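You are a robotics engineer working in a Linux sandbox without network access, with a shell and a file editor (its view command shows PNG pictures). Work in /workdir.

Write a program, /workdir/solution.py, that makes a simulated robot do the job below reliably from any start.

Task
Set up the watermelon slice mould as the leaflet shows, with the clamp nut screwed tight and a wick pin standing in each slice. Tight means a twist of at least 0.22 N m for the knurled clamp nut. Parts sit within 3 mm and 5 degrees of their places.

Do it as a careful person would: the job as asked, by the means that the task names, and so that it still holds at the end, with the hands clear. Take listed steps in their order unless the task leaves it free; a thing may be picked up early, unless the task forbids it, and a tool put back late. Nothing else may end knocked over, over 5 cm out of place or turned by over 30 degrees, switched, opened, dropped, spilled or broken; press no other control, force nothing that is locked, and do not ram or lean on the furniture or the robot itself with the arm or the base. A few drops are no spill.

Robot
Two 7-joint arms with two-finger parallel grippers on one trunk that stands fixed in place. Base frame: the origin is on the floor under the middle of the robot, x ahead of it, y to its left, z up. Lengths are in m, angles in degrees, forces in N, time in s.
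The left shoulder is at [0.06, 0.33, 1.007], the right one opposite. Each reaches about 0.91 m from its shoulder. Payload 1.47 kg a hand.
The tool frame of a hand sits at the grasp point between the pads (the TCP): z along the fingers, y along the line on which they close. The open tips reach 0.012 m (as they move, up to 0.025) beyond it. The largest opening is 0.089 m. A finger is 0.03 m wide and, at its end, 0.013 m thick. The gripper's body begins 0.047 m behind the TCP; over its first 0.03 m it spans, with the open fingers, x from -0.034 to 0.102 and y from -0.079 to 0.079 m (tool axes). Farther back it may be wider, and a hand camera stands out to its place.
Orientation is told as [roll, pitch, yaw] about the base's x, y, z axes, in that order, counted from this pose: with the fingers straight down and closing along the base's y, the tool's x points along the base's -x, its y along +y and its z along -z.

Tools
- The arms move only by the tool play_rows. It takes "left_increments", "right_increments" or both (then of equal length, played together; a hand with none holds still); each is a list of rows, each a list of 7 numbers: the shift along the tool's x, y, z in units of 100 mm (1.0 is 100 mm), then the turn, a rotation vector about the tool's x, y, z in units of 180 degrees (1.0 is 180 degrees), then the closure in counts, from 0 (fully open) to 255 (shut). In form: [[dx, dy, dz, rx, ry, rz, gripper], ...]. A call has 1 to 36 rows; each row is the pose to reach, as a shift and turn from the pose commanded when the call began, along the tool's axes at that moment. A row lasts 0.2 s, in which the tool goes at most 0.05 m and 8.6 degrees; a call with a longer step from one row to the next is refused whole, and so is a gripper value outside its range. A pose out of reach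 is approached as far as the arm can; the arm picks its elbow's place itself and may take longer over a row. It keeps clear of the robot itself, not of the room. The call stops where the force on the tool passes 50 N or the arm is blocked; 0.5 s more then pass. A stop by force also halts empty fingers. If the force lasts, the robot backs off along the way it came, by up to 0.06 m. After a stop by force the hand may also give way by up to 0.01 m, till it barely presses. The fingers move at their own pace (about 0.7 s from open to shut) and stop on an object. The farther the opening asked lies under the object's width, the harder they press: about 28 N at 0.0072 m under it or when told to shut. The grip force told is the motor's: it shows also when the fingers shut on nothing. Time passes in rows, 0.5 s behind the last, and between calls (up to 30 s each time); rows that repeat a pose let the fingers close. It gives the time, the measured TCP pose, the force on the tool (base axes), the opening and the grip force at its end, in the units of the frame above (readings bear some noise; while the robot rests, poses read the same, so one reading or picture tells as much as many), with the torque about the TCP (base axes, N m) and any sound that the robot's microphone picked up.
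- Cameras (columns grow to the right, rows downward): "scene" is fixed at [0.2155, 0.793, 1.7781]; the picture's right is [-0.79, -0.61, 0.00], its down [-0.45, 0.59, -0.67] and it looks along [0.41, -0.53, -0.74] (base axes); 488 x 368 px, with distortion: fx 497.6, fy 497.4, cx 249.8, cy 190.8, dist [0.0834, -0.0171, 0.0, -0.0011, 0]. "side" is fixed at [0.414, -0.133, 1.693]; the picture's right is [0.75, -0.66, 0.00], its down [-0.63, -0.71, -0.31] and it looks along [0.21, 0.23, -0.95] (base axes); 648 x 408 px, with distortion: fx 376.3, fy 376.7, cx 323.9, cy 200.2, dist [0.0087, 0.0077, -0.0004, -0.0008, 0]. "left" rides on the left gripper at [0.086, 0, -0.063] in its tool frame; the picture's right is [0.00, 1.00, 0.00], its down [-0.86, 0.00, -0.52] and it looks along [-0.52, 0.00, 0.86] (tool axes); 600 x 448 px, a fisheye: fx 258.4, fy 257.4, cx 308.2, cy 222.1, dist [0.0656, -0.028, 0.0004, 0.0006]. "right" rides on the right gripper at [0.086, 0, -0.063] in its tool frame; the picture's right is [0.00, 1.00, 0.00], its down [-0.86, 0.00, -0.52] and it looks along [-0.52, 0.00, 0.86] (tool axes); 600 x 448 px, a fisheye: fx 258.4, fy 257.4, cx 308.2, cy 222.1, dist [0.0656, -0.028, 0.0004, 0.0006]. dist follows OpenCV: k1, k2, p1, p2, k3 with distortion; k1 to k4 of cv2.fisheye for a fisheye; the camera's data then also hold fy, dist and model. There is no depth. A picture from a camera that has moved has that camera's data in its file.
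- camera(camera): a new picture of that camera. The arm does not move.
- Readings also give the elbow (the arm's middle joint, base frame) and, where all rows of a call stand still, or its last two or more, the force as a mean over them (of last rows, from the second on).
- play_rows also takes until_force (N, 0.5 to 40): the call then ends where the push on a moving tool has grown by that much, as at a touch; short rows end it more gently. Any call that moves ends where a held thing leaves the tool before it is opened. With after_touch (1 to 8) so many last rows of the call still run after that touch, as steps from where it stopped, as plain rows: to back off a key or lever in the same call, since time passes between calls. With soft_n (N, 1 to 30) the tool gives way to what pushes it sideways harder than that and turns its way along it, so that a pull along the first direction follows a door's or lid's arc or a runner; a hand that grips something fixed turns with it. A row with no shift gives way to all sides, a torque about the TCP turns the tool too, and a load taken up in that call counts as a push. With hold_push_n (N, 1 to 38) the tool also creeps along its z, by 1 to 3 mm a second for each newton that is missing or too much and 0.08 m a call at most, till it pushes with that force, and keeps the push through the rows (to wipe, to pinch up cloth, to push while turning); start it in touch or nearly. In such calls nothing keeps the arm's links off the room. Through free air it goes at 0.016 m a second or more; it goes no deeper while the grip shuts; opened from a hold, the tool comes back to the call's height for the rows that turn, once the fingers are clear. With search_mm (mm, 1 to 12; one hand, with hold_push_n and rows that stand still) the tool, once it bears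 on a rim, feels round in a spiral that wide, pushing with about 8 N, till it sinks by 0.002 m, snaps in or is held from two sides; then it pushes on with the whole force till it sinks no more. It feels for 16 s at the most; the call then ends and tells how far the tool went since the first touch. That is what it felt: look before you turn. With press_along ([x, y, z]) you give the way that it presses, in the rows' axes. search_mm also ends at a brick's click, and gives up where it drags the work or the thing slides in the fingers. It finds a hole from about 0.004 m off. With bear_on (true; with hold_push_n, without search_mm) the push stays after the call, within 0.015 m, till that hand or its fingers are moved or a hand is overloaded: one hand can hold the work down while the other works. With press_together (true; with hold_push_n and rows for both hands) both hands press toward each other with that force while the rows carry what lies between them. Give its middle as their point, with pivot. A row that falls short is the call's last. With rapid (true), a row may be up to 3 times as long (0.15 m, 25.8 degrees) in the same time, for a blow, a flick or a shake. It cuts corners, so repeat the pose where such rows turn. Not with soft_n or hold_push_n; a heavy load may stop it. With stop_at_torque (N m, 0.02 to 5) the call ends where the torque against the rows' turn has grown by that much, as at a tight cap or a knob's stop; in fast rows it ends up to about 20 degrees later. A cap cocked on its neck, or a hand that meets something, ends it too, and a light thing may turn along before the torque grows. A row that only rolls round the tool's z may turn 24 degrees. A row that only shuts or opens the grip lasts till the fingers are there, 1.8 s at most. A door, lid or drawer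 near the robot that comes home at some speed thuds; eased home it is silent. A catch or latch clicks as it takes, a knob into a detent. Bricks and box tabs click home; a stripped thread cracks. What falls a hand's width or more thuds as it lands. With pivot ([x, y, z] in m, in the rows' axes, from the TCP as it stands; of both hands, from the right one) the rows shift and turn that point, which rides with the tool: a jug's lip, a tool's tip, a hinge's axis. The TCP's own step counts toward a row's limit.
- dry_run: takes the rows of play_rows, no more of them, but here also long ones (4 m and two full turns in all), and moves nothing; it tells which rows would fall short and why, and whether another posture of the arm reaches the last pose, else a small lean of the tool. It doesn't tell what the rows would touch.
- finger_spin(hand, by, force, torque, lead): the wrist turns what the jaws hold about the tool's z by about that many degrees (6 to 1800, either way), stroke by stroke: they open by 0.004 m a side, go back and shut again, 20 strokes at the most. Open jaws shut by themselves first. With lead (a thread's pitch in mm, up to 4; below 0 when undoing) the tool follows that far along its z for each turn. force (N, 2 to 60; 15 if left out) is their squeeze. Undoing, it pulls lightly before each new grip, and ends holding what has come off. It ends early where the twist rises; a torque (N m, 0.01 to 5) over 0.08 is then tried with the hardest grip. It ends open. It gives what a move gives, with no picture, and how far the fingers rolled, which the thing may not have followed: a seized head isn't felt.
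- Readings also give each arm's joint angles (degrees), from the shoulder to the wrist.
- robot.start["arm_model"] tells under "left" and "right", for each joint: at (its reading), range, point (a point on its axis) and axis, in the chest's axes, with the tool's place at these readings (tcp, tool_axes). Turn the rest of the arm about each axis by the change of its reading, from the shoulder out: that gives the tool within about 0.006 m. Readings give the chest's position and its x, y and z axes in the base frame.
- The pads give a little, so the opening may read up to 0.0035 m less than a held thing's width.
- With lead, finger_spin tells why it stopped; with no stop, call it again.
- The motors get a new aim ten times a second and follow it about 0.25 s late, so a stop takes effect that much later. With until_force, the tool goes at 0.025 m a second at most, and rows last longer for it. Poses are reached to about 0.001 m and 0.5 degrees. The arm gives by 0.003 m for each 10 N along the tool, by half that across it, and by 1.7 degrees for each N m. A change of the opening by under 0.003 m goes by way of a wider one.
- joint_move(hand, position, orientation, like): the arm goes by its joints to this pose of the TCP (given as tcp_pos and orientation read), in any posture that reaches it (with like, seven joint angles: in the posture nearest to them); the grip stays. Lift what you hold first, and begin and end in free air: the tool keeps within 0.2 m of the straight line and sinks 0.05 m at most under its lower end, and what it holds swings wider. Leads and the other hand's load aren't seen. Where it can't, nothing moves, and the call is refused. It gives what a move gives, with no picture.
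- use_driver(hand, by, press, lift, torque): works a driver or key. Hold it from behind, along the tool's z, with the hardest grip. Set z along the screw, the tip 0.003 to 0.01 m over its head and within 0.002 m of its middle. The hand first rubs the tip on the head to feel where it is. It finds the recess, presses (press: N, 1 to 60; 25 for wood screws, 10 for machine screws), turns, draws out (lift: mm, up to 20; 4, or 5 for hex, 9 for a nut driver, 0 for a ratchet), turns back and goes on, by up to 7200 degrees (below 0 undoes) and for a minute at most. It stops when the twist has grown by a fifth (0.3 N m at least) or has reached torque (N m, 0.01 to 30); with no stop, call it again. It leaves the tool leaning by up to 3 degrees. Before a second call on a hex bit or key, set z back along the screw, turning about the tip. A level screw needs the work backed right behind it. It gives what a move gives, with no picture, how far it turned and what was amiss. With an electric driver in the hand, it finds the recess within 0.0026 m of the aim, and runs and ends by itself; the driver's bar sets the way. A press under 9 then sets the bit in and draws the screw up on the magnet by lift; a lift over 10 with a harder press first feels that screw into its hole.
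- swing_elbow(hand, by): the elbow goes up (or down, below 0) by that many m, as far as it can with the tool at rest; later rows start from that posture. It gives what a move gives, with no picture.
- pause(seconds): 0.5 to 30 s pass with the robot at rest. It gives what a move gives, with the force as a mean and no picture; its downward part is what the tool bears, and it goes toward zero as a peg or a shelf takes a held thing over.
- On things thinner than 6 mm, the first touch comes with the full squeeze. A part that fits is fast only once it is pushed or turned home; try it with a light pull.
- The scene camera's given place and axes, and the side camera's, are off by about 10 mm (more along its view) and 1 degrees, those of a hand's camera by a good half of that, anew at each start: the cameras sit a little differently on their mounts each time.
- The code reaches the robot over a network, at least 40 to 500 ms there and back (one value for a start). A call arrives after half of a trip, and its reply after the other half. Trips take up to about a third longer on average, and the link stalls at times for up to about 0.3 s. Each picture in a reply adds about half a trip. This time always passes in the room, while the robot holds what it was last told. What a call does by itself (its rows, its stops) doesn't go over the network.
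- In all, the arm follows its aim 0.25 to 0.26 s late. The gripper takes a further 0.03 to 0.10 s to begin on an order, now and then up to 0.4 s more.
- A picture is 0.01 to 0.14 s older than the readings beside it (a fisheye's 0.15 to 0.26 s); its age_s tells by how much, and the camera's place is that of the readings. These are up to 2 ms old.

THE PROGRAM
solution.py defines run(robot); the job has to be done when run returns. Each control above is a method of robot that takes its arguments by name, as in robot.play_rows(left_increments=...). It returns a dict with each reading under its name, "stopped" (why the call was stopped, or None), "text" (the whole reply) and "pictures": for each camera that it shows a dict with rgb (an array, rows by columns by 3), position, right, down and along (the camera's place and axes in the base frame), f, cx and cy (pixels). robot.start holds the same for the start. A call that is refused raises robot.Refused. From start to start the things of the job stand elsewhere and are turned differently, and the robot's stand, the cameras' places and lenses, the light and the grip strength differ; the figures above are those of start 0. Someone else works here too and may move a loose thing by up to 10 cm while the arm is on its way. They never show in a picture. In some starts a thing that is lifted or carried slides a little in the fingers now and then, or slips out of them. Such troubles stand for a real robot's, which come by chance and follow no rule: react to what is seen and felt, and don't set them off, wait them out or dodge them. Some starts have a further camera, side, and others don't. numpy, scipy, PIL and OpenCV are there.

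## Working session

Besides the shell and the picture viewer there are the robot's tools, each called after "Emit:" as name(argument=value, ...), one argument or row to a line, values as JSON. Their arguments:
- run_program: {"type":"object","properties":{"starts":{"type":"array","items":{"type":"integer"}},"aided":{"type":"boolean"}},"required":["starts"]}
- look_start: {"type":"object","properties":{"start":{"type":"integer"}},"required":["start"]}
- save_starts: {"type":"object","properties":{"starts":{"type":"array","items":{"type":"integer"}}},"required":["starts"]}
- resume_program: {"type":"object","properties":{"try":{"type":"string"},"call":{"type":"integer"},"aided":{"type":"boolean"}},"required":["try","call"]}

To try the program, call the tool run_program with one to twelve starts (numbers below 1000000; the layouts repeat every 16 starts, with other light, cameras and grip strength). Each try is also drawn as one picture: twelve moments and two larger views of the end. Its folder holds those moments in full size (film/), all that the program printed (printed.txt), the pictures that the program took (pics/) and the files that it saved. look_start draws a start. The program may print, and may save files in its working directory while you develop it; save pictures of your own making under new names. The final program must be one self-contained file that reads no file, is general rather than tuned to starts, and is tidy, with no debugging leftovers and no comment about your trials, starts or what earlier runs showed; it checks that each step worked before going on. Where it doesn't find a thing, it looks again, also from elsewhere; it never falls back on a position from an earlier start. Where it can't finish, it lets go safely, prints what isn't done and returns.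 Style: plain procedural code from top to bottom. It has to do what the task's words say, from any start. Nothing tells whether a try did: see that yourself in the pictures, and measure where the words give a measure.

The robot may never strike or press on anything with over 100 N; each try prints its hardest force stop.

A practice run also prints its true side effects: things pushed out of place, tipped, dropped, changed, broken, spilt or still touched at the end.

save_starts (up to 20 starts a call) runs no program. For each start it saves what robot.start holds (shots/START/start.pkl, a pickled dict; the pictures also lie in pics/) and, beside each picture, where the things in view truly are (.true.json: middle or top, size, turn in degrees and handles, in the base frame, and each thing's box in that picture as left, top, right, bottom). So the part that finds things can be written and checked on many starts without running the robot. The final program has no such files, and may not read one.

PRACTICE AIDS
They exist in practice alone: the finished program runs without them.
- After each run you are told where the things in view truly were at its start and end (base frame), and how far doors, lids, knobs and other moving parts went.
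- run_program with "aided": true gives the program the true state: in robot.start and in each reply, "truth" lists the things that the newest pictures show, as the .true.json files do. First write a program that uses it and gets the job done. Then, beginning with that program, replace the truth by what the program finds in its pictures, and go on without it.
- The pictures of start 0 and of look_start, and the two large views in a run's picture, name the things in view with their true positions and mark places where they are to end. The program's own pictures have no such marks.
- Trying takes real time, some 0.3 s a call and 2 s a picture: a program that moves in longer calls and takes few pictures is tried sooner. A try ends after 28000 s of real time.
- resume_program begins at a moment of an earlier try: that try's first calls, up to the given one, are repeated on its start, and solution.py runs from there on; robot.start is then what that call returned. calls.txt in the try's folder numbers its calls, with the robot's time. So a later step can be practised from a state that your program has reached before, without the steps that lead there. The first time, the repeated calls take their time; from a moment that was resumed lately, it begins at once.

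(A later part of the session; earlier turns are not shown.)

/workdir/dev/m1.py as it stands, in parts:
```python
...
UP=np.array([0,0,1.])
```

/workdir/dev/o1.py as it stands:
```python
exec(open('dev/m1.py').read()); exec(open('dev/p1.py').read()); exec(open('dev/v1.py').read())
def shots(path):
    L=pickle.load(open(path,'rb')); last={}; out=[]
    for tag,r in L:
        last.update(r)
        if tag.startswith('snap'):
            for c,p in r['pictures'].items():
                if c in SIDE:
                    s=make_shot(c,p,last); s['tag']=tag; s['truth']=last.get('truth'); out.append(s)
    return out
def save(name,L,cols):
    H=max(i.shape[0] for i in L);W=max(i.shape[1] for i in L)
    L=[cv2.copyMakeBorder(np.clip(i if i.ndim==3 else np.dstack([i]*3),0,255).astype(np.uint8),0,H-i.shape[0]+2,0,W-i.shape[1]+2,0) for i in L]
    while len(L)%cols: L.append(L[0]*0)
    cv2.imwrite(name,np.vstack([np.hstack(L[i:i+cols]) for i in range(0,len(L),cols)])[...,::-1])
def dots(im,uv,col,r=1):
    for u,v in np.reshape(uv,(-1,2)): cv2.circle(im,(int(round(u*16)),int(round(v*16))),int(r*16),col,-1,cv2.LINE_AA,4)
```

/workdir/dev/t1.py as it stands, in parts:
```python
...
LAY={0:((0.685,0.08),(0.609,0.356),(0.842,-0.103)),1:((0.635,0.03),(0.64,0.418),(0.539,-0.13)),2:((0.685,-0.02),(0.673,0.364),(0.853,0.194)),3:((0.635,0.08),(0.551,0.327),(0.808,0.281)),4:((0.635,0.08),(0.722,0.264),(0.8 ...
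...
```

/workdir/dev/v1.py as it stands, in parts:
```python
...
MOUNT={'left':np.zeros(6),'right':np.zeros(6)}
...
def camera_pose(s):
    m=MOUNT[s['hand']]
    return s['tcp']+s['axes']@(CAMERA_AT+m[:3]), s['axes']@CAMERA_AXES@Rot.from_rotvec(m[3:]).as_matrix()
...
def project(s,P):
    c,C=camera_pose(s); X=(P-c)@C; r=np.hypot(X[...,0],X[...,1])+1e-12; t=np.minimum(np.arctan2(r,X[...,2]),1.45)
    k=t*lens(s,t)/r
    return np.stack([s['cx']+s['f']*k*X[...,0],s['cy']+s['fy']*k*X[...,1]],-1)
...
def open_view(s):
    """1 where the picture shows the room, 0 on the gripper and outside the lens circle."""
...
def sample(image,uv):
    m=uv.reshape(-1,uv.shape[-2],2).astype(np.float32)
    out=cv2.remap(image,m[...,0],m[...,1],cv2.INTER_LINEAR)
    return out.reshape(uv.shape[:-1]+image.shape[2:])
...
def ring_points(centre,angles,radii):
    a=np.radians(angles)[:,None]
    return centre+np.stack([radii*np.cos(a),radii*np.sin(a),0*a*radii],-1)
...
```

```bash
cd /workdir; head -23 runs/015_start205/printed.txt | grep -v "^cal " | cut -c1-220; cat > /tmp/a.py <<'E'
import pickle,numpy as np,glob,json
exec(open('dev/t1.py').read().split('def f(p)')[0])
rows=[]
for f in glob.glob('shots/*/start.pkl'):
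    k=int(f.split('/')[1]); rows.append((k%16,k,pickle.load(open(f,'rb'))))
for f in glob.glob('runs/015*/log.pkl'):
    k=int(f.split('/')[1].split('start')[1]); r=pickle.load(open(f,'rb'))[0][1]; r.pop('pictures'); rows.append((k%16,k,r))
for l,k,r in sorted(rows,key=lambda t:t[:2]):
    print(l,k,LAY[l][0],*[(np.round(r[h+'_tcp_pos'],2).tolist(),np.round(r[h+'_elbow'],2).tolist()) for h in ('left','right')],np.round(r['right_joint angles']).astype(int))
E
python3 /tmp/a.py
```

```text
survey 0.8105706 [0.637 0.149 0.715]
    0.79 [0.6265 0.14   0.73  ] -23.5 95 []
    0.56 [0.6265 0.1205 0.735 ] -20.0 58 []
    0.67 [0.6445 0.137  0.725 ] -29.0 89 []
    0.62 [0.6115 0.1295 0.73  ] 25.0 55 []
    0.79 [0.646  0.1235 0.73  ] -1.5 84 []
    0.77 [0.643 0.128 0.74 ] -29.5 76 []
    0.56 [0.6205 0.116  0.725 ] -5.5 51 []
    0.67 [0.643  0.1385 0.74  ] -5.0 77 [3]
    0.65 [0.6355 0.1565 0.74  ] -27.5 39 []
    0.78 [0.625 0.131 0.74 ] 3.5 83 []
calibration [  -3.5157   12.5147    6.0214   15.2018   -6.6427   -5.5693    1.1798   -6.3368   -3.0121   34.8289   24.7988   38.3428  631.6344  131.4024  760.3113 -106.5142   -0.0387]
core {'cost': np.float64(1.2452883377488453), 'hand': 'left', 'tilt': 10, 'grip': array([0.   , 0.   , 0.015]), 'pick': np.float64(196.0), 'place': np.float64(173.89718613841026), 'clear': (np.float64(0.0105), np.float64
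0 0 (0.685, 0.08) ([0.38, 0.26, 1.1], [0.02, 0.46, 1.27]) ([0.38, -0.08, 1.08], [0.05, -0.35, 1.3]) [  44  -13   -5  113   -1   80 -141]
0 16 (0.685, 0.08) ([0.39, 0.25, 1.1], [-0.01, 0.39, 1.29]) ([0.44, -0.14, 1.03], [0.07, -0.35, 1.3]) [  55  -11  -26  117   -5   73 -149]
0 208 (0.685, 0.08) ([0.44, 0.3, 1.0], [0.04, 0.42, 1.29]) ([0.45, -0.1, 1.05], [0.08, -0.32, 1.3]) [  30   -6    0  109    0   76 -150]
1 1 (0.635, 0.03) ([0.41, 0.22, 1.07], [0.02, 0.38, 1.3]) ([0.29, -0.51, 1.0], [-0.03, -0.23, 1.28]) [-43 -37   5 143   3  74 140]
1 17 (0.635, 0.03) ([0.39, 0.26, 1.1], [0.02, 0.46, 1.27]) ([0.29, -0.51, 1.08], [0.04, -0.17, 1.26]) [-75 -41  25 130  16  89 124]
1 209 (0.635, 0.03) ([0.48, 0.24, 0.99], [0.09, 0.42, 1.29]) ([0.36, -0.15, 1.08], [0.03, -0.42, 1.29]) [  59  -27  -22  121  -10   84 -139]
2 2 (0.685, -0.02) ([0.35, 0.61, 1.05], [0.05, 0.3, 1.3]) ([0.41, -0.21, 1.04], [0.07, -0.47, 1.27]) [  80  -33  -48  124  -24   81 -138]
2 18 (0.685, -0.02) ([0.42, 0.19, 1.07], [0.03, 0.37, 1.3]) ([0.41, -0.21, 1.04], [0.08, -0.47, 1.27]) [  80  -33  -48  124  -24   81 -138]
2 34 (0.685, -0.02) ([0.35, 0.61, 1.09], [0.05, 0.31, 1.3]) ([0.42, -0.19, 1.04], [0.08, -0.45, 1.28]) [  81  -29  -48  122  -22   79 -139]
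2 50 (0.685, -0.02) ([0.35, 0.61, 1.05], [0.05, 0.3, 1.3]) ([0.28, -0.53, 1.03], [-0.03, -0.24, 1.27]) [-45 -37   2 139   1  78 137]
2 210 (0.685, -0.02) ([0.35, 0.61, 1.09], [0.05, 0.31, 1.3]) ([0.46, -0.25, 1.02], [0.11, -0.48, 1.26]) [  90  -35  -63  120  -31   80 -142]
3 3 (0.635, 0.08) ([0.38, 0.26, 1.06], [0.07, 0.53, 1.22]) ([0.38, -0.1, 1.09], [0.04, -0.36, 1.3]) [  46  -16   -8  112   -2   83 -142]
3 19 (0.635, 0.08) ([0.5, 0.34, 0.99], [0.1, 0.48, 1.26]) ([0.45, -0.11, 1.02], [0.08, -0.32, 1.3]) [  33   -6   -4  115    0   71 -150]
3 211 (0.635, 0.08) ([0.39, 0.25, 1.08], [0.06, 0.5, 1.25]) ([0.44, -0.16, 1.0], [0.09, -0.41, 1.29]) [  83  -20  -52  123  -17   71 -141]
4 4 (0.635, 0.08) ([0.32, 0.64, 1.03], [0.02, 0.33, 1.3]) ([0.44, -0.13, 1.05], [0.08, -0.35, 1.3]) [  57  -10  -27  114   -5   76 -148]
4 100 (0.635, 0.08) ([0.55, 0.32, 1.0], [0.17, 0.51, 1.22]) ([0.44, -0.13, 1.06], [0.08, -0.35, 1.31]) [  56  -10  -26  111   -4   78 -149]
5 5 (0.635, 0.03) ([0.46, 0.26, 1.06], [0.07, 0.43, 1.29]) ([0.29, -0.52, 0.99], [-0.03, -0.23, 1.28]) [-45 -36   4 146   3  71 138]
5 101 (0.635, 0.03) ([0.34, 0.62, 0.99], [0.04, 0.32, 1.3]) ([0.43, -0.16, 1.0], [0.09, -0.41, 1.29]) [  83  -22  -52  125  -18   70 -140]
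6 6 (0.635, 0.03) ([0.34, 0.62, 1.0], [0.04, 0.32, 1.3]) ([0.44, -0.14, 1.06], [0.1, -0.38, 1.3]) [  83  -16  -49  111  -13   80 -142]
6 102 (0.635, 0.03) ([0.34, 0.62, 1.01], [0.04, 0.31, 1.3]) ([0.38, -0.11, 1.09], [0.04, -0.37, 1.3]) [  50  -18  -12  114   -4   83 -141]
7 7 (0.635, 0.08) ([0.47, 0.34, 0.99], [0.06, 0.22, 1.28]) ([0.47, -0.14, 1.04], [0.09, -0.32, 1.3]) [  28   -5   -3  110    0   75 -155]
7 103 (0.635, 0.08) ([0.39, 0.25, 1.08], [-0.02, 0.4, 1.29]) ([0.45, -0.11, 0.99], [0.08, -0.32, 1.31]) [  32   -6   -3  120    0   66 -151]
8 8 (0.635, 0.08) ([0.46, 0.27, 1.0], [0.06, 0.41, 1.29]) ([0.38, -0.1, 1.06], [0.05, -0.37, 1.3]) [  50  -17  -12  118   -4   78 -141]
8 104 (0.635, 0.08) ([0.47, 0.21, 1.0], [0.09, 0.41, 1.29]) ([0.44, -0.13, 1.05], [0.08, -0.35, 1.3]) [  56  -10  -26  112   -5   77 -149]
8 200 (0.635, 0.08) ([0.41, 0.21, 1.1], [0.09, 0.48, 1.26]) ([0.45, -0.1, 1.04], [0.08, -0.32, 1.3]) [  30   -5    0  111    0   74 -150]
9 9 (0.635, 0.08) ([0.41, 0.3, 1.03], [-0.01, 0.39, 1.29]) ([0.45, -0.12, 1.02], [0.08, -0.34, 1.31]) [  42   -8  -13  117   -2   71 -150]
9 105 (0.635, 0.08) ([0.46, 0.27, 1.02], [0.09, 0.48, 1.26]) ([0.44, -0.13, 1.0], [0.08, -0.35, 1.3]) [  53  -10  -24  121   -4   68 -150]
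9 201 (0.635, 0.08) ([0.56, 0.36, 0.99], [0.19, 0.55, 1.17]) ([0.44, -0.15, 1.02], [0.09, -0.41, 1.29]) [  83  -20  -51  120  -16   74 -141]
10 10 (0.635, -0.07) ([0.49, 0.09, 1.02], [0.12, 0.3, 1.3]) ([0.4, -0.24, 1.09], [0.06, -0.49, 1.26]) [  77  -38  -42  120  -25   91 -139]
10 106 (0.635, -0.07) ([0.48, 0.63, 0.99], [0.16, 0.36, 1.29]) ([0.47, -0.25, 1.01], [0.11, -0.47, 1.26]) [  90  -34  -63  120  -30   79 -142]
10 202 (0.635, -0.07) ([0.48, 0.63, 0.99], [0.15, 0.36, 1.29]) ([0.38, -0.26, 1.06], [0.04, -0.51, 1.25]) [  73  -44  -42  127  -28   89 -139]
10 1002 (0.635, -0.07) ([0.38, 0.1, 1.1], [0.05, 0.36, 1.3]) ([0.44, -0.28, 1.04], [0.05, -0.44, 1.28]) [  65  -28  -47  123  -21   78 -154]
11 11 (0.735, 0.08) ([0.32, 0.64, 1.07], [0.05, 0.3, 1.3]) ([0.38, -0.1, 1.09], [0.04, -0.37, 1.3]) [  50  -18  -12  115   -4   82 -141]
11 27 (0.735, 0.08) ([0.38, 0.26, 1.1], [0.01, 0.46, 1.27]) ([0.36, -0.14, 1.09], [0.03, -0.41, 1.29]) [  59  -26  -21  120   -9   84 -139]
11 43 (0.735, 0.08) ([0.39, 0.25, 1.09], [0.07, 0.52, 1.24]) ([0.45, -0.11, 1.04], [0.08, -0.32, 1.3]) [  35   -6   -6  113   -1   74 -150]
11 107 (0.735, 0.08) ([0.32, 0.64, 1.02], [0.05, 0.3, 1.3]) ([0.44, -0.14, 1.01], [0.08, -0.35, 1.3]) [  61  -11  -32  120   -6   69 -148]
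11 203 (0.735, 0.08) ([0.39, 0.25, 1.05], [0.07, 0.52, 1.24]) ([0.45, -0.1, 1.03], [0.08, -0.32, 1.3]) [  30   -5    0  112    0   73 -150]
12 12 (0.635, 0.08) ([0.4, 0.22, 1.1], [0.02, 0.39, 1.29]) ([0.43, -0.16, 1.02], [0.09, -0.41, 1.29]) [  83  -22  -51  121  -18   74 -141]
12 108 (0.635, 0.08) ([0.41, 0.22, 1.05], [0.02, 0.38, 1.3]) ([0.38, -0.1, 1.09], [0.05, -0.37, 1.3]) [  51  -17  -13  114   -4   83 -141]
12 204 (0.635, 0.08) ([0.34, 0.61, 1.04], [0.05, 0.3, 1.3]) ([0.42, -0.2, 1.03], [0.05, -0.41, 1.29]) [  62  -23  -35  125  -14   75 -147]
13 13 (0.635, 0.13) ([0.37, 0.27, 1.09], [0.07, 0.54, 1.22]) ([0.46, -0.08, 1.0], [0.1, -0.3, 1.3]) [  27   -1    6  113    0   68 -147]
13 109 (0.635, 0.13) ([0.37, 0.28, 1.1], [-0.02, 0.45, 1.27]) ([0.52, -0.08, 1.05], [0.16, -0.3, 1.29]) [   5   11   27   92   -5   78 -148]
13 205 (0.635, 0.13) ([0.4, 0.23, 1.1], [0.03, 0.43, 1.28]) ([0.39, -0.05, 1.05], [0.06, -0.32, 1.31]) [  36   -9    4  112    1   77 -140]
14 14 (0.635, 0.13) ([0.39, 0.25, 1.09], [0.04, 0.48, 1.26]) ([0.39, -0.06, 1.07], [0.05, -0.33, 1.3]) [  38  -11    1  113    0   79 -141]
14 110 (0.635, 0.13) ([0.51, 0.41, 1.07], [0.09, 0.31, 1.3]) ([0.38, -0.1, 1.08], [0.04, -0.37, 1.3]) [  49  -18  -12  116   -4   82 -141]
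14 206 (0.635, 0.13) ([0.4, 0.35, 1.05], [0.02, 0.51, 1.23]) ([0.45, -0.12, 1.01], [0.08, -0.33, 1.3]) [  42   -8  -13  118   -2   70 -150]
15 15 (0.685, 0.13) ([0.33, 0.63, 1.09], [0.04, 0.32, 1.3]) ([0.38, -0.09, 1.06], [0.04, -0.35, 1.3]) [  45  -16   -7  117   -2   78 -142]
15 207 (0.685, 0.13) ([0.33, 0.63, 1.01], [0.03, 0.32, 1.3]) ([0.38, -0.09, 1.08], [0.05, -0.35, 1.31]) [  46  -15   -8  113   -2   82 -141]
```

View /workdir/runs/015_start201/film.png

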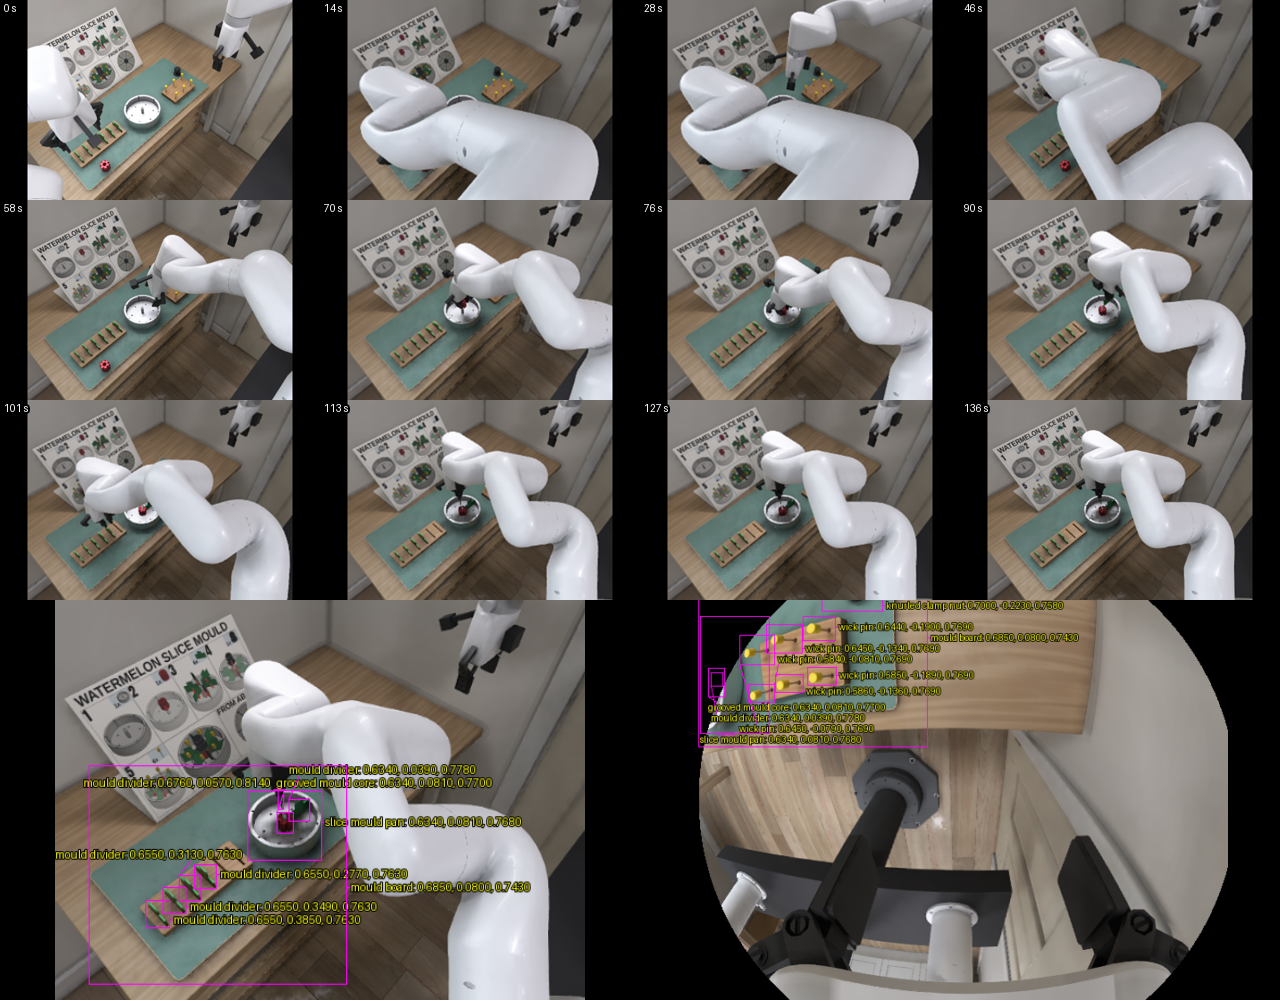

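```bash
cd /workdir; cat > /tmp/a.py <<'E'
exec(open('dev/o1.py').read())
L=[]
for k in range(200,212):
    V=shots(f'runs/015_start{k}/log.pkl'); L.append(V[0]['rgb'][:330,40:580])
    print(k,min(r['right_elbow'][1] for t,r in pickle.load(open(f'runs/015_start{k}/log.pkl','rb'))[3:] if 'right_elbow' in r))
save('v/a.png',L,3)
E
python3 /tmp/a.py
```

```text
200 -0.3338
201 -0.3329
202 -0.3897
203 -0.3324
204 -0.3338
205 -0.3342
206 -0.335
207 -0.3363
208 -0.383
209 -0.3375
210 -0.3854
211 -0.3384
```

View /workdir/v/a.png

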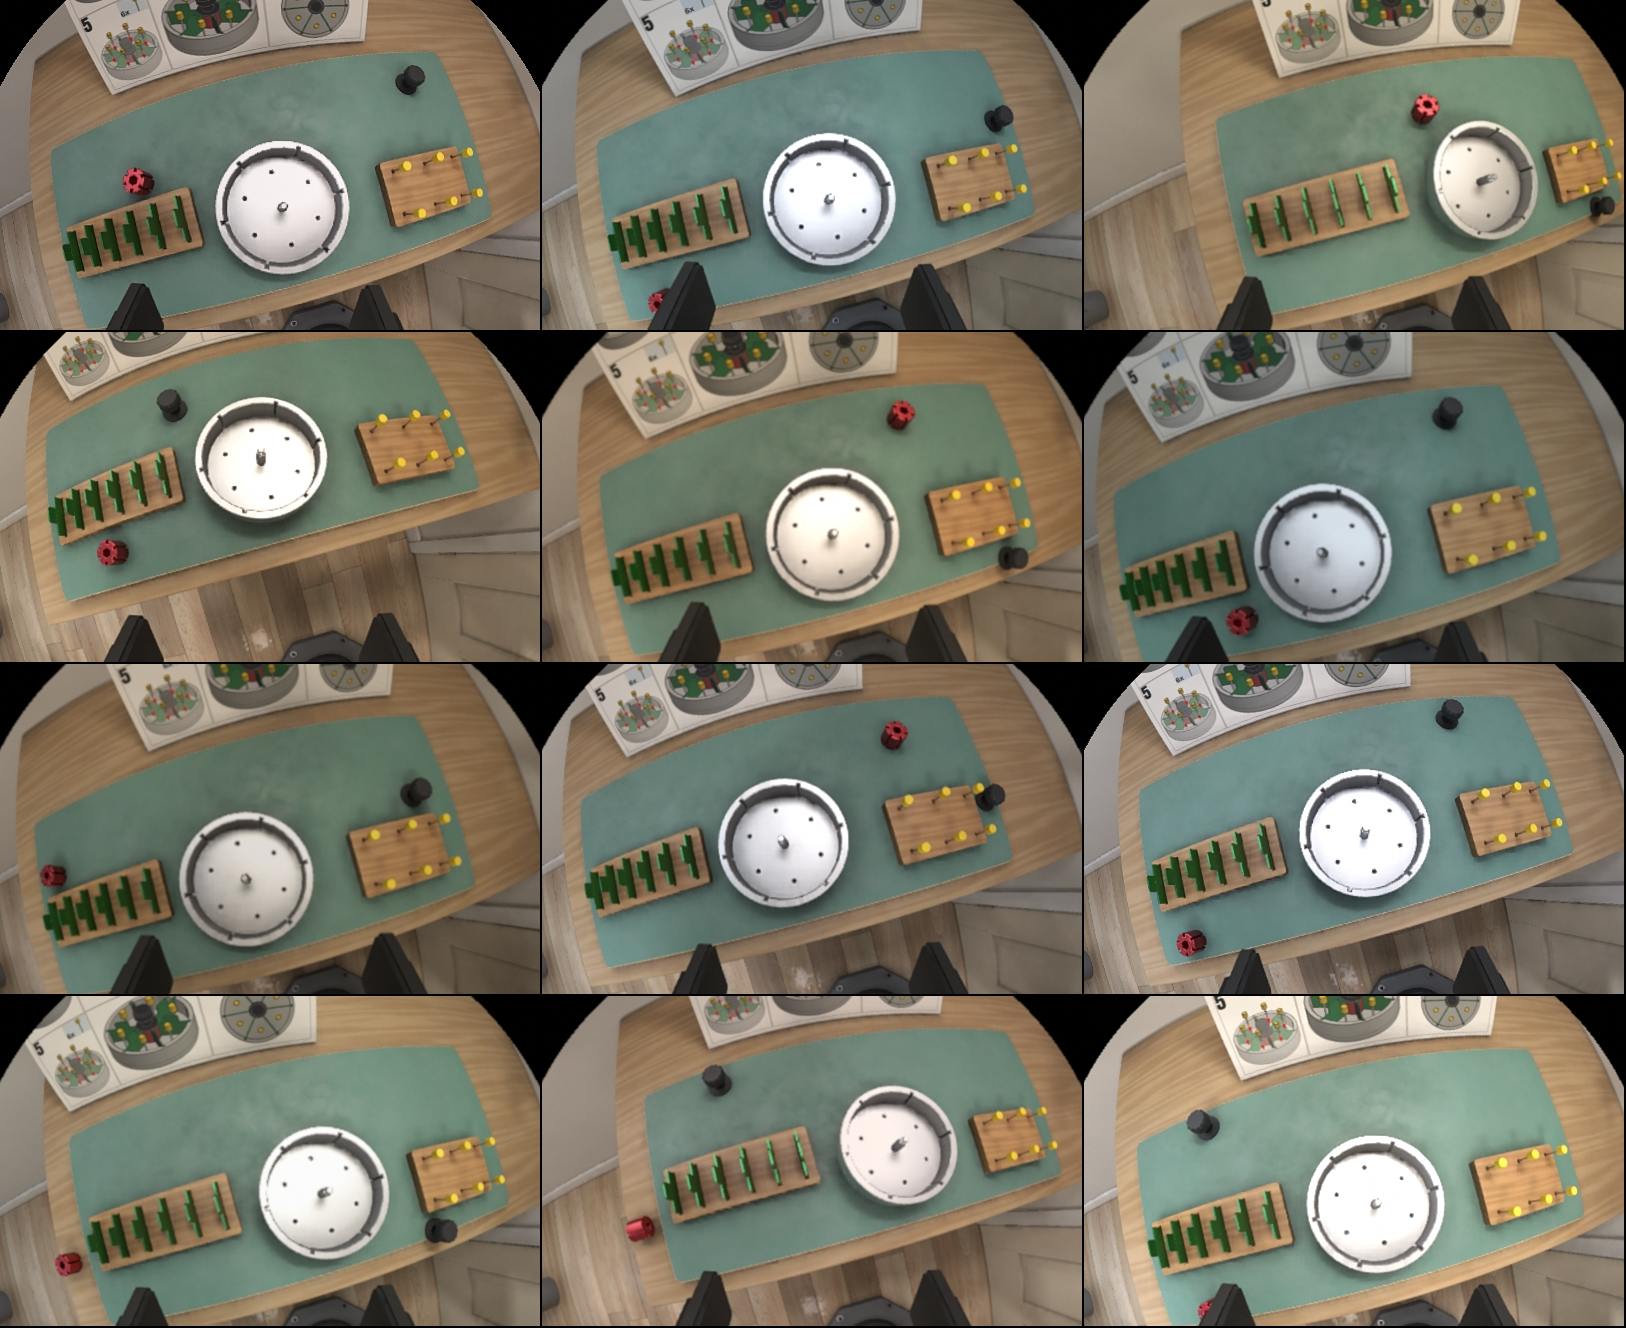

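```bash
cd /workdir; cat > /tmp/a.py <<'E'
exec(open('dev/o1.py').read())
V=shots('runs/015_start210/log.pkl'); L=[]
for s in V:
    if 'lying' in s['tag']:
        t=[t for t in s['truth'] if 'core' in t['name']][0]; print(t)
        u,v=project(s,np.array(t['centre'])).round().astype(int)
        L.append(cv2.resize(s['rgb'][max(v-55,0):v+55,u-55:u+55],None,fx=4,fy=4,interpolation=cv2.INTER_CUBIC))
V=shots('runs/015_start208/log.pkl'); s=V[11]
t=[t for t in s['truth'] if 'core' in t['name']][0]; u,v=project(s,np.array(t['centre'])).round().astype(int)
L.append(cv2.resize(s['rgb'][max(v-55,0):v+55,u-55:u+55],None,fx=4,fy=4,interpolation=cv2.INTER_CUBIC))
save('v/a.png',L,3)
E
python3 /tmp/a.py
```

```text
{'name': 'grooved mould core', 'centre': [0.673, 0.364, 0.747], 'size': [0.034, 0.034, 0.032], 'yaw': 0.0, 'tilt': 90, 'foot_top_z': [0.723, 0.771]}
{'name': 'grooved mould core', 'centre': [0.673, 0.364, 0.747], 'size': [0.034, 0.034, 0.032], 'yaw': 0.0, 'tilt': 90, 'foot_top_z': [0.723, 0.771]}
{'name': 'grooved mould core', 'centre': [0.673, 0.364, 0.747], 'size': [0.034, 0.034, 0.032], 'yaw': 0.0, 'tilt': 90, 'foot_top_z': [0.723, 0.771]}
{'name': 'grooved mould core', 'centre': [0.673, 0.364, 0.747], 'size': [0.034, 0.034, 0.032], 'yaw': 0.0, 'tilt': 90, 'foot_top_z': [0.723, 0.771]}
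{'name': 'grooved mould core', 'centre': [0.673, 0.364, 0.747], 'size': [0.034, 0.034, 0.032], 'yaw': 0.0, 'tilt': 90, 'foot_top_z': [0.723, 0.771]}
```

View /workdir/v/a.png

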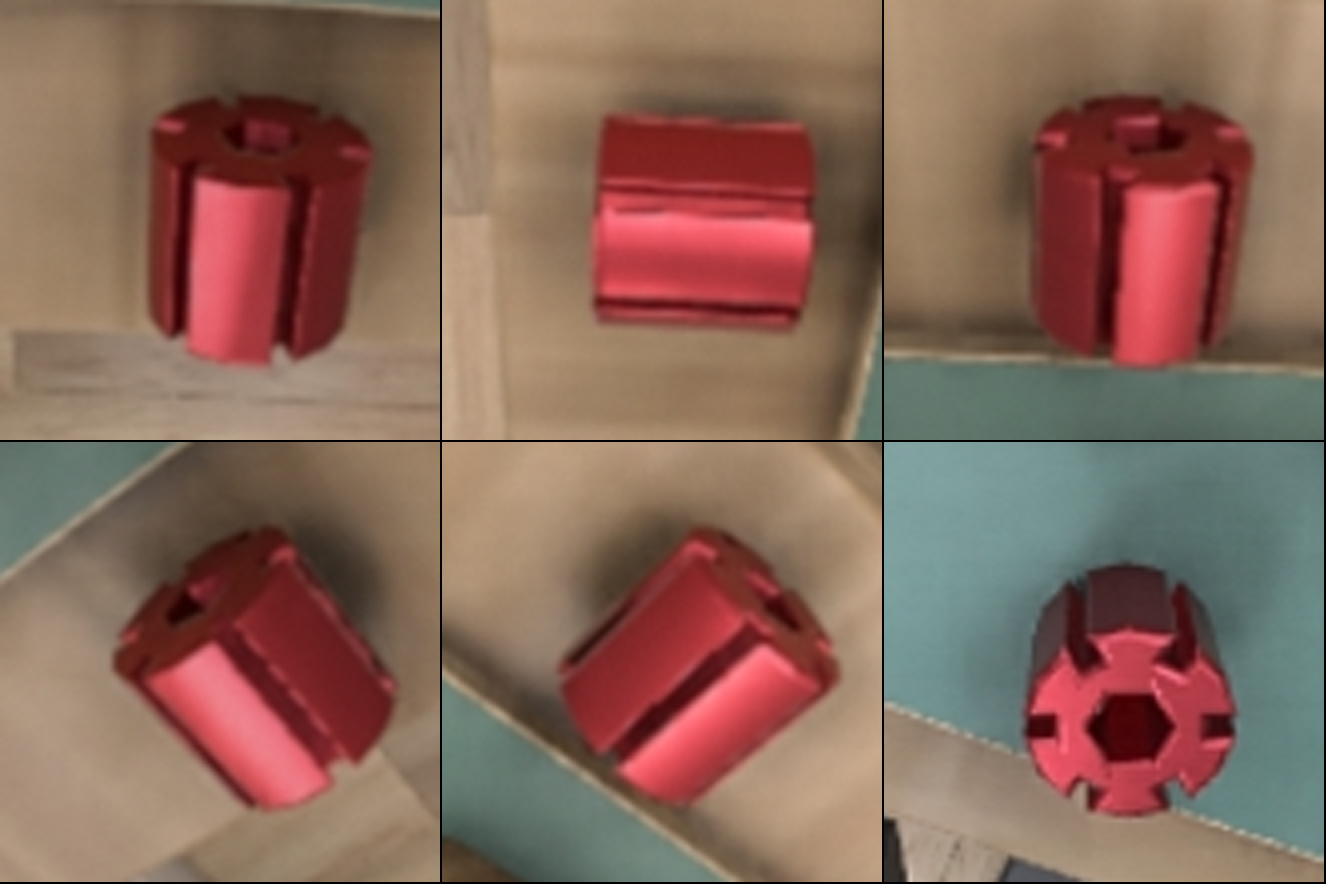

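```bash
cd /workdir; head -23 runs/015_start210/printed.txt | grep calibration; cat > /tmp/a.py <<'E'
exec(open('dev/o1.py').read())
import re
def cal(k):
    l=[l for l in open(f'runs/015_start{k}/printed.txt') if l.startswith('calibration')][0]
    x=np.array([float(v) for v in re.findall(r'-?[\d.]+',l)])/1000; MOUNT.update(left=x[:6],right=x[6:12])
cal(210); V=[s for s in shots('runs/015_start210/log.pkl') if 'lying' in s['tag']]; L=[]
c=np.array([0.673,0.364,0.747]); g=np.arange(-220,220)*1e-4; A,B=np.meshgrid(g,g)
def cub(s,P):
    uv=project(s,P).astype(np.float32); return cv2.remap(s['rgb'],uv[...,0],uv[...,1],cv2.INTER_CUBIC)*1.3
for i,sg in ((0,1),(2,-1),(3,1),(4,-1)):
    s=V[i]; sg=np.sign(camera_pose(s)[0][1]-c[1]); print(i,sg)
    L.append(cub(s,c+np.stack([A,0*A+sg*0.016,-B],-1)))
for i in (1,0,2,3):
    s=V[i]; th=B/0.017*1.3+(0.3 if i==1 else 0)
    L.append(cub(s,c+np.stack([-0.0165*np.sin(th),-A,0.0165*np.cos(th)],-1)))
for k in (208,200,203,207):
    cal(k); s=[s for s in shots(f'runs/015_start{k}/log.pkl') if 'core pre' in s['tag']][-1]
    t=[t for t in s['truth'] if 'core' in t['name']][0]
    L.append(cub(s,np.array(t['centre'])+np.stack([-B,-A,0*A+0.016],-1)))
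save('v/a.png',L,4)
E
python3 /tmp/a.py
```

```text
calibration [  4.0903  -5.0585  -4.229   -7.7137  -1.876    1.971    8.34     4.3976  -1.5232  -0.5683  -3.5734   8.3503 685.0457 -19.9511 785.7573  -1.8692   0.3002]
0 -1.0
2 1.0
3 -1.0
4 1.0
```

View /workdir/v/a.png

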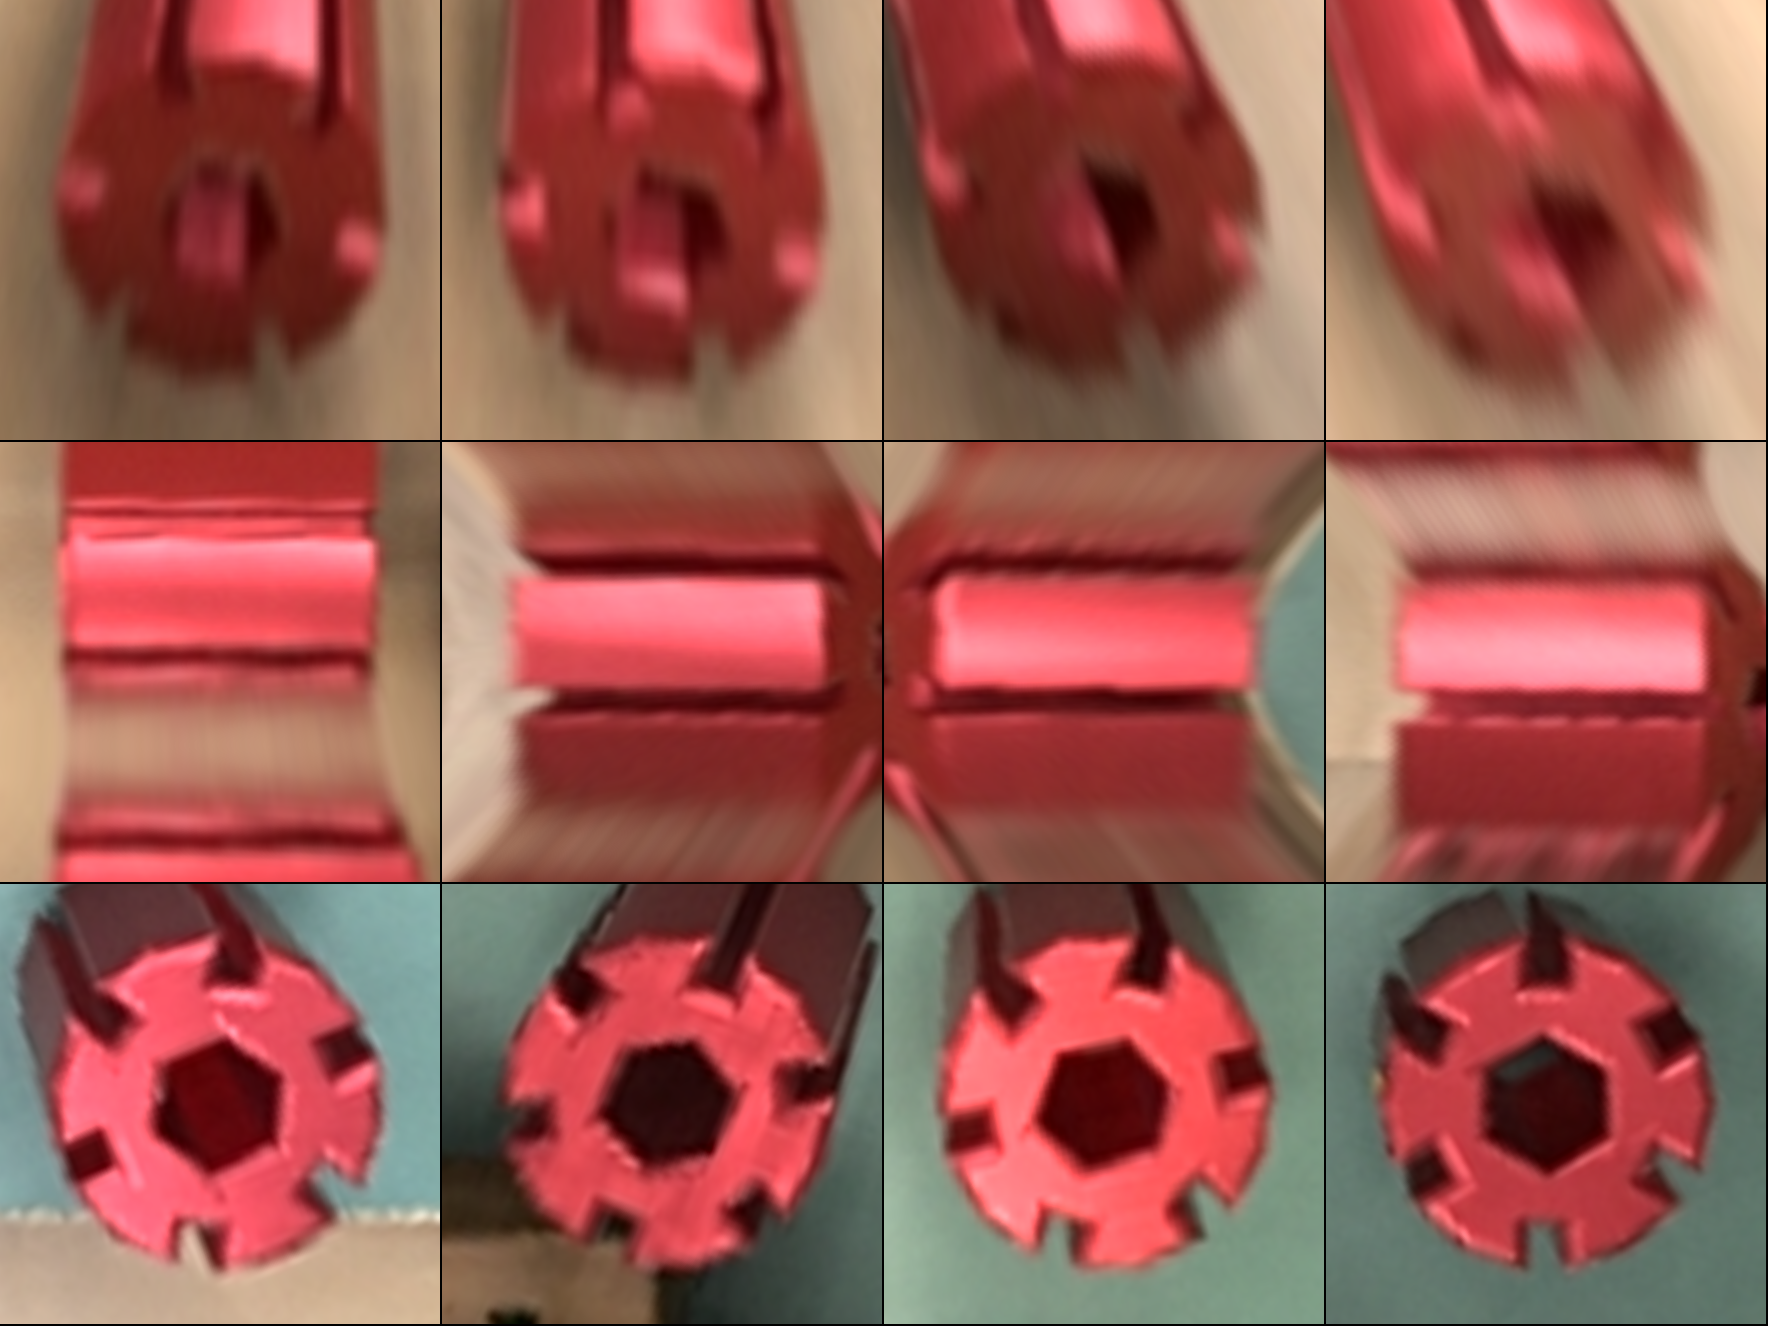

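```bash
cd /workdir; cat > /tmp/a.py <<'E'
exec(open('dev/o1.py').read())
import re
r=pickle.load(open('shots/0/start.pkl','rb')); m=r['arm_model']
for h in m:
    if isinstance(m[h],dict):
        for k,v in m[h].items(): print(h,k,v if k!='joints' else [j['range'] for j in v])
def cal(k):
    l=[l for l in open(f'runs/015_start{k}/printed.txt') if l.startswith('calibration')][0]
    x=np.array([float(v) for v in re.findall(r'-?[\d.]+',l)])/1000; MOUNT.update(left=x[:6],right=x[6:12]); return x[12:15]
for k in (200,201,204,206,208):
    c=cal(k); V=shots(f'runs/015_start{k}/log.pkl'); out=[]
    for s in V[:24:2]:
        uv=project(s,ring_points(c-0.047*UP,np.r_[-40:40:3,140:220:3].astype(float),np.array([0.1,0.12]))); ok=sample(open_view(s),uv)>0.99
        out.append(s['hand'][0]+str(np.median(sample(s['rgb'],uv)[ok],0).round().astype(int)))
    print(k,*out)
E
python3 /tmp/a.py; python3 - <<'E'
import pickle
r=pickle.load(open('/workdir/shots/0/start.pkl','rb'))
for j in r['arm_model']['left']['joints']: print(j)
E
```

```text
left at [59.39, -35.56, -32.58, 121.39, -18.25, 89.69, -147.98]
left range [[-175.0, 175.0], [-116.0, 118.0], [-175.0, 175.0], [-3.0, 181.0], [-175.0, 175.0], [-95.0, 178.0], [-175.0, 175.0]]
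left point [[0.06, 0.33, 0.0], [0.06, 0.33, 0.0], [-0.0268, 0.4767, 0.2384], [0.0159, 0.4601, 0.2641], [0.3195, 0.2988, 0.3358], [0.3195, 0.2988, 0.3358], [0.3839, 0.2585, 0.2388]]
left axis [[0.0, 0.0, -1.0], [0.8607, 0.5092, 0.0], [0.2961, -0.5006, -0.8135], [0.5022, 0.806, -0.3132], [-0.8478, 0.5303, 0.0054], [0.5304, 0.8478, 0.0], [0.0, 0.0, 1.0]]
left slides [False, False, False, False, False, False, False]
left tcp [0.3839, 0.2585, 0.089]
left tool_axes [[-1.0, 0.0001, 0.0], [0.0001, 1.0, 0.0], [0.0, 0.0, -1.0]]
right at [43.65, -13.2, -4.95, 112.61, -1.14, 80.54, -140.99]
right range [[-175.0, 175.0], [-116.0, 118.0], [-175.0, 175.0], [-3.0, 181.0], [-175.0, 175.0], [-95.0, 178.0], [-175.0, 175.0]]
right point [[0.06, -0.33, 0.0], [0.06, -0.33, 0.0], [0.0116, -0.3762, 0.2853], [0.0515, -0.3443, 0.2972], [0.3249, -0.1248, 0.3174], [0.3249, -0.1248, 0.3174], [0.384, -0.077, 0.2204]]
right axis [[0.0, 0.0, 1.0], [-0.6902, 0.7236, 0.0], [-0.1653, -0.1577, 0.9736], [-0.6269, 0.7789, 0.0197], [0.7664, 0.621, -0.1642], [-0.6295, 0.777, 0.0001], [0.0, 0.0001, -1.0]]
right slides [False, False, False, False, False, False, False]
right tcp [0.384, -0.077, 0.0706]
right tool_axes [[-1.0, -0.0001, 0.0], [-0.0001, 1.0, 0.0001], [0.0, 0.0001, -1.0]]
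200 l[105 123 109] r[109 134 116] r[106 122 111] l[120 139 123] l[116 136 116] l[133 142 131] l[102 124 111] l[117 130 119] l[122 141 128] l[116 133 120] l[111 124 113]
201 l[104 128 122] r[115 148 143] r[114 141 140] l[148 174 169] l[101 128 115] l[143 168 161] l[112 145 126] l[122 154 149] l[120 152 146] l[127 152 148] l[110 136 130] l[119 151 147]
204 l[105 121  99] r[101 123 105] r[ 96 113  96] l[130 148 117] l[123 135 104] l[124 133 110] r[ 90 106  92] r[103 121 103] l[107 118  98] l[105 114  95] l[ 99 110  91] l[104 119 100]
206 l[ 87 101  86] r[119 144 123] r[113 131 115] l[107 117 101] l[ 90 104  79] l[106 122 100] l[ 86 101  86] l[ 99 118 102] l[82 98 84] l[ 98 109  95] l[ 91 101  88] l[ 92 103  89]
208 l[111 138 129] r[103 126 118] r[101 121 112] l[107 128 124] l[104 123 108] l[117 136 135] l[ 94 120 115] l[105 131 129] l[ 99 123 120] l[ 99 121 118] l[ 93 117 114] l[100 126 123]Traceback (most recent call last):
  File "<stdin>", line 3, in <module>
KeyError: 'joints'
```

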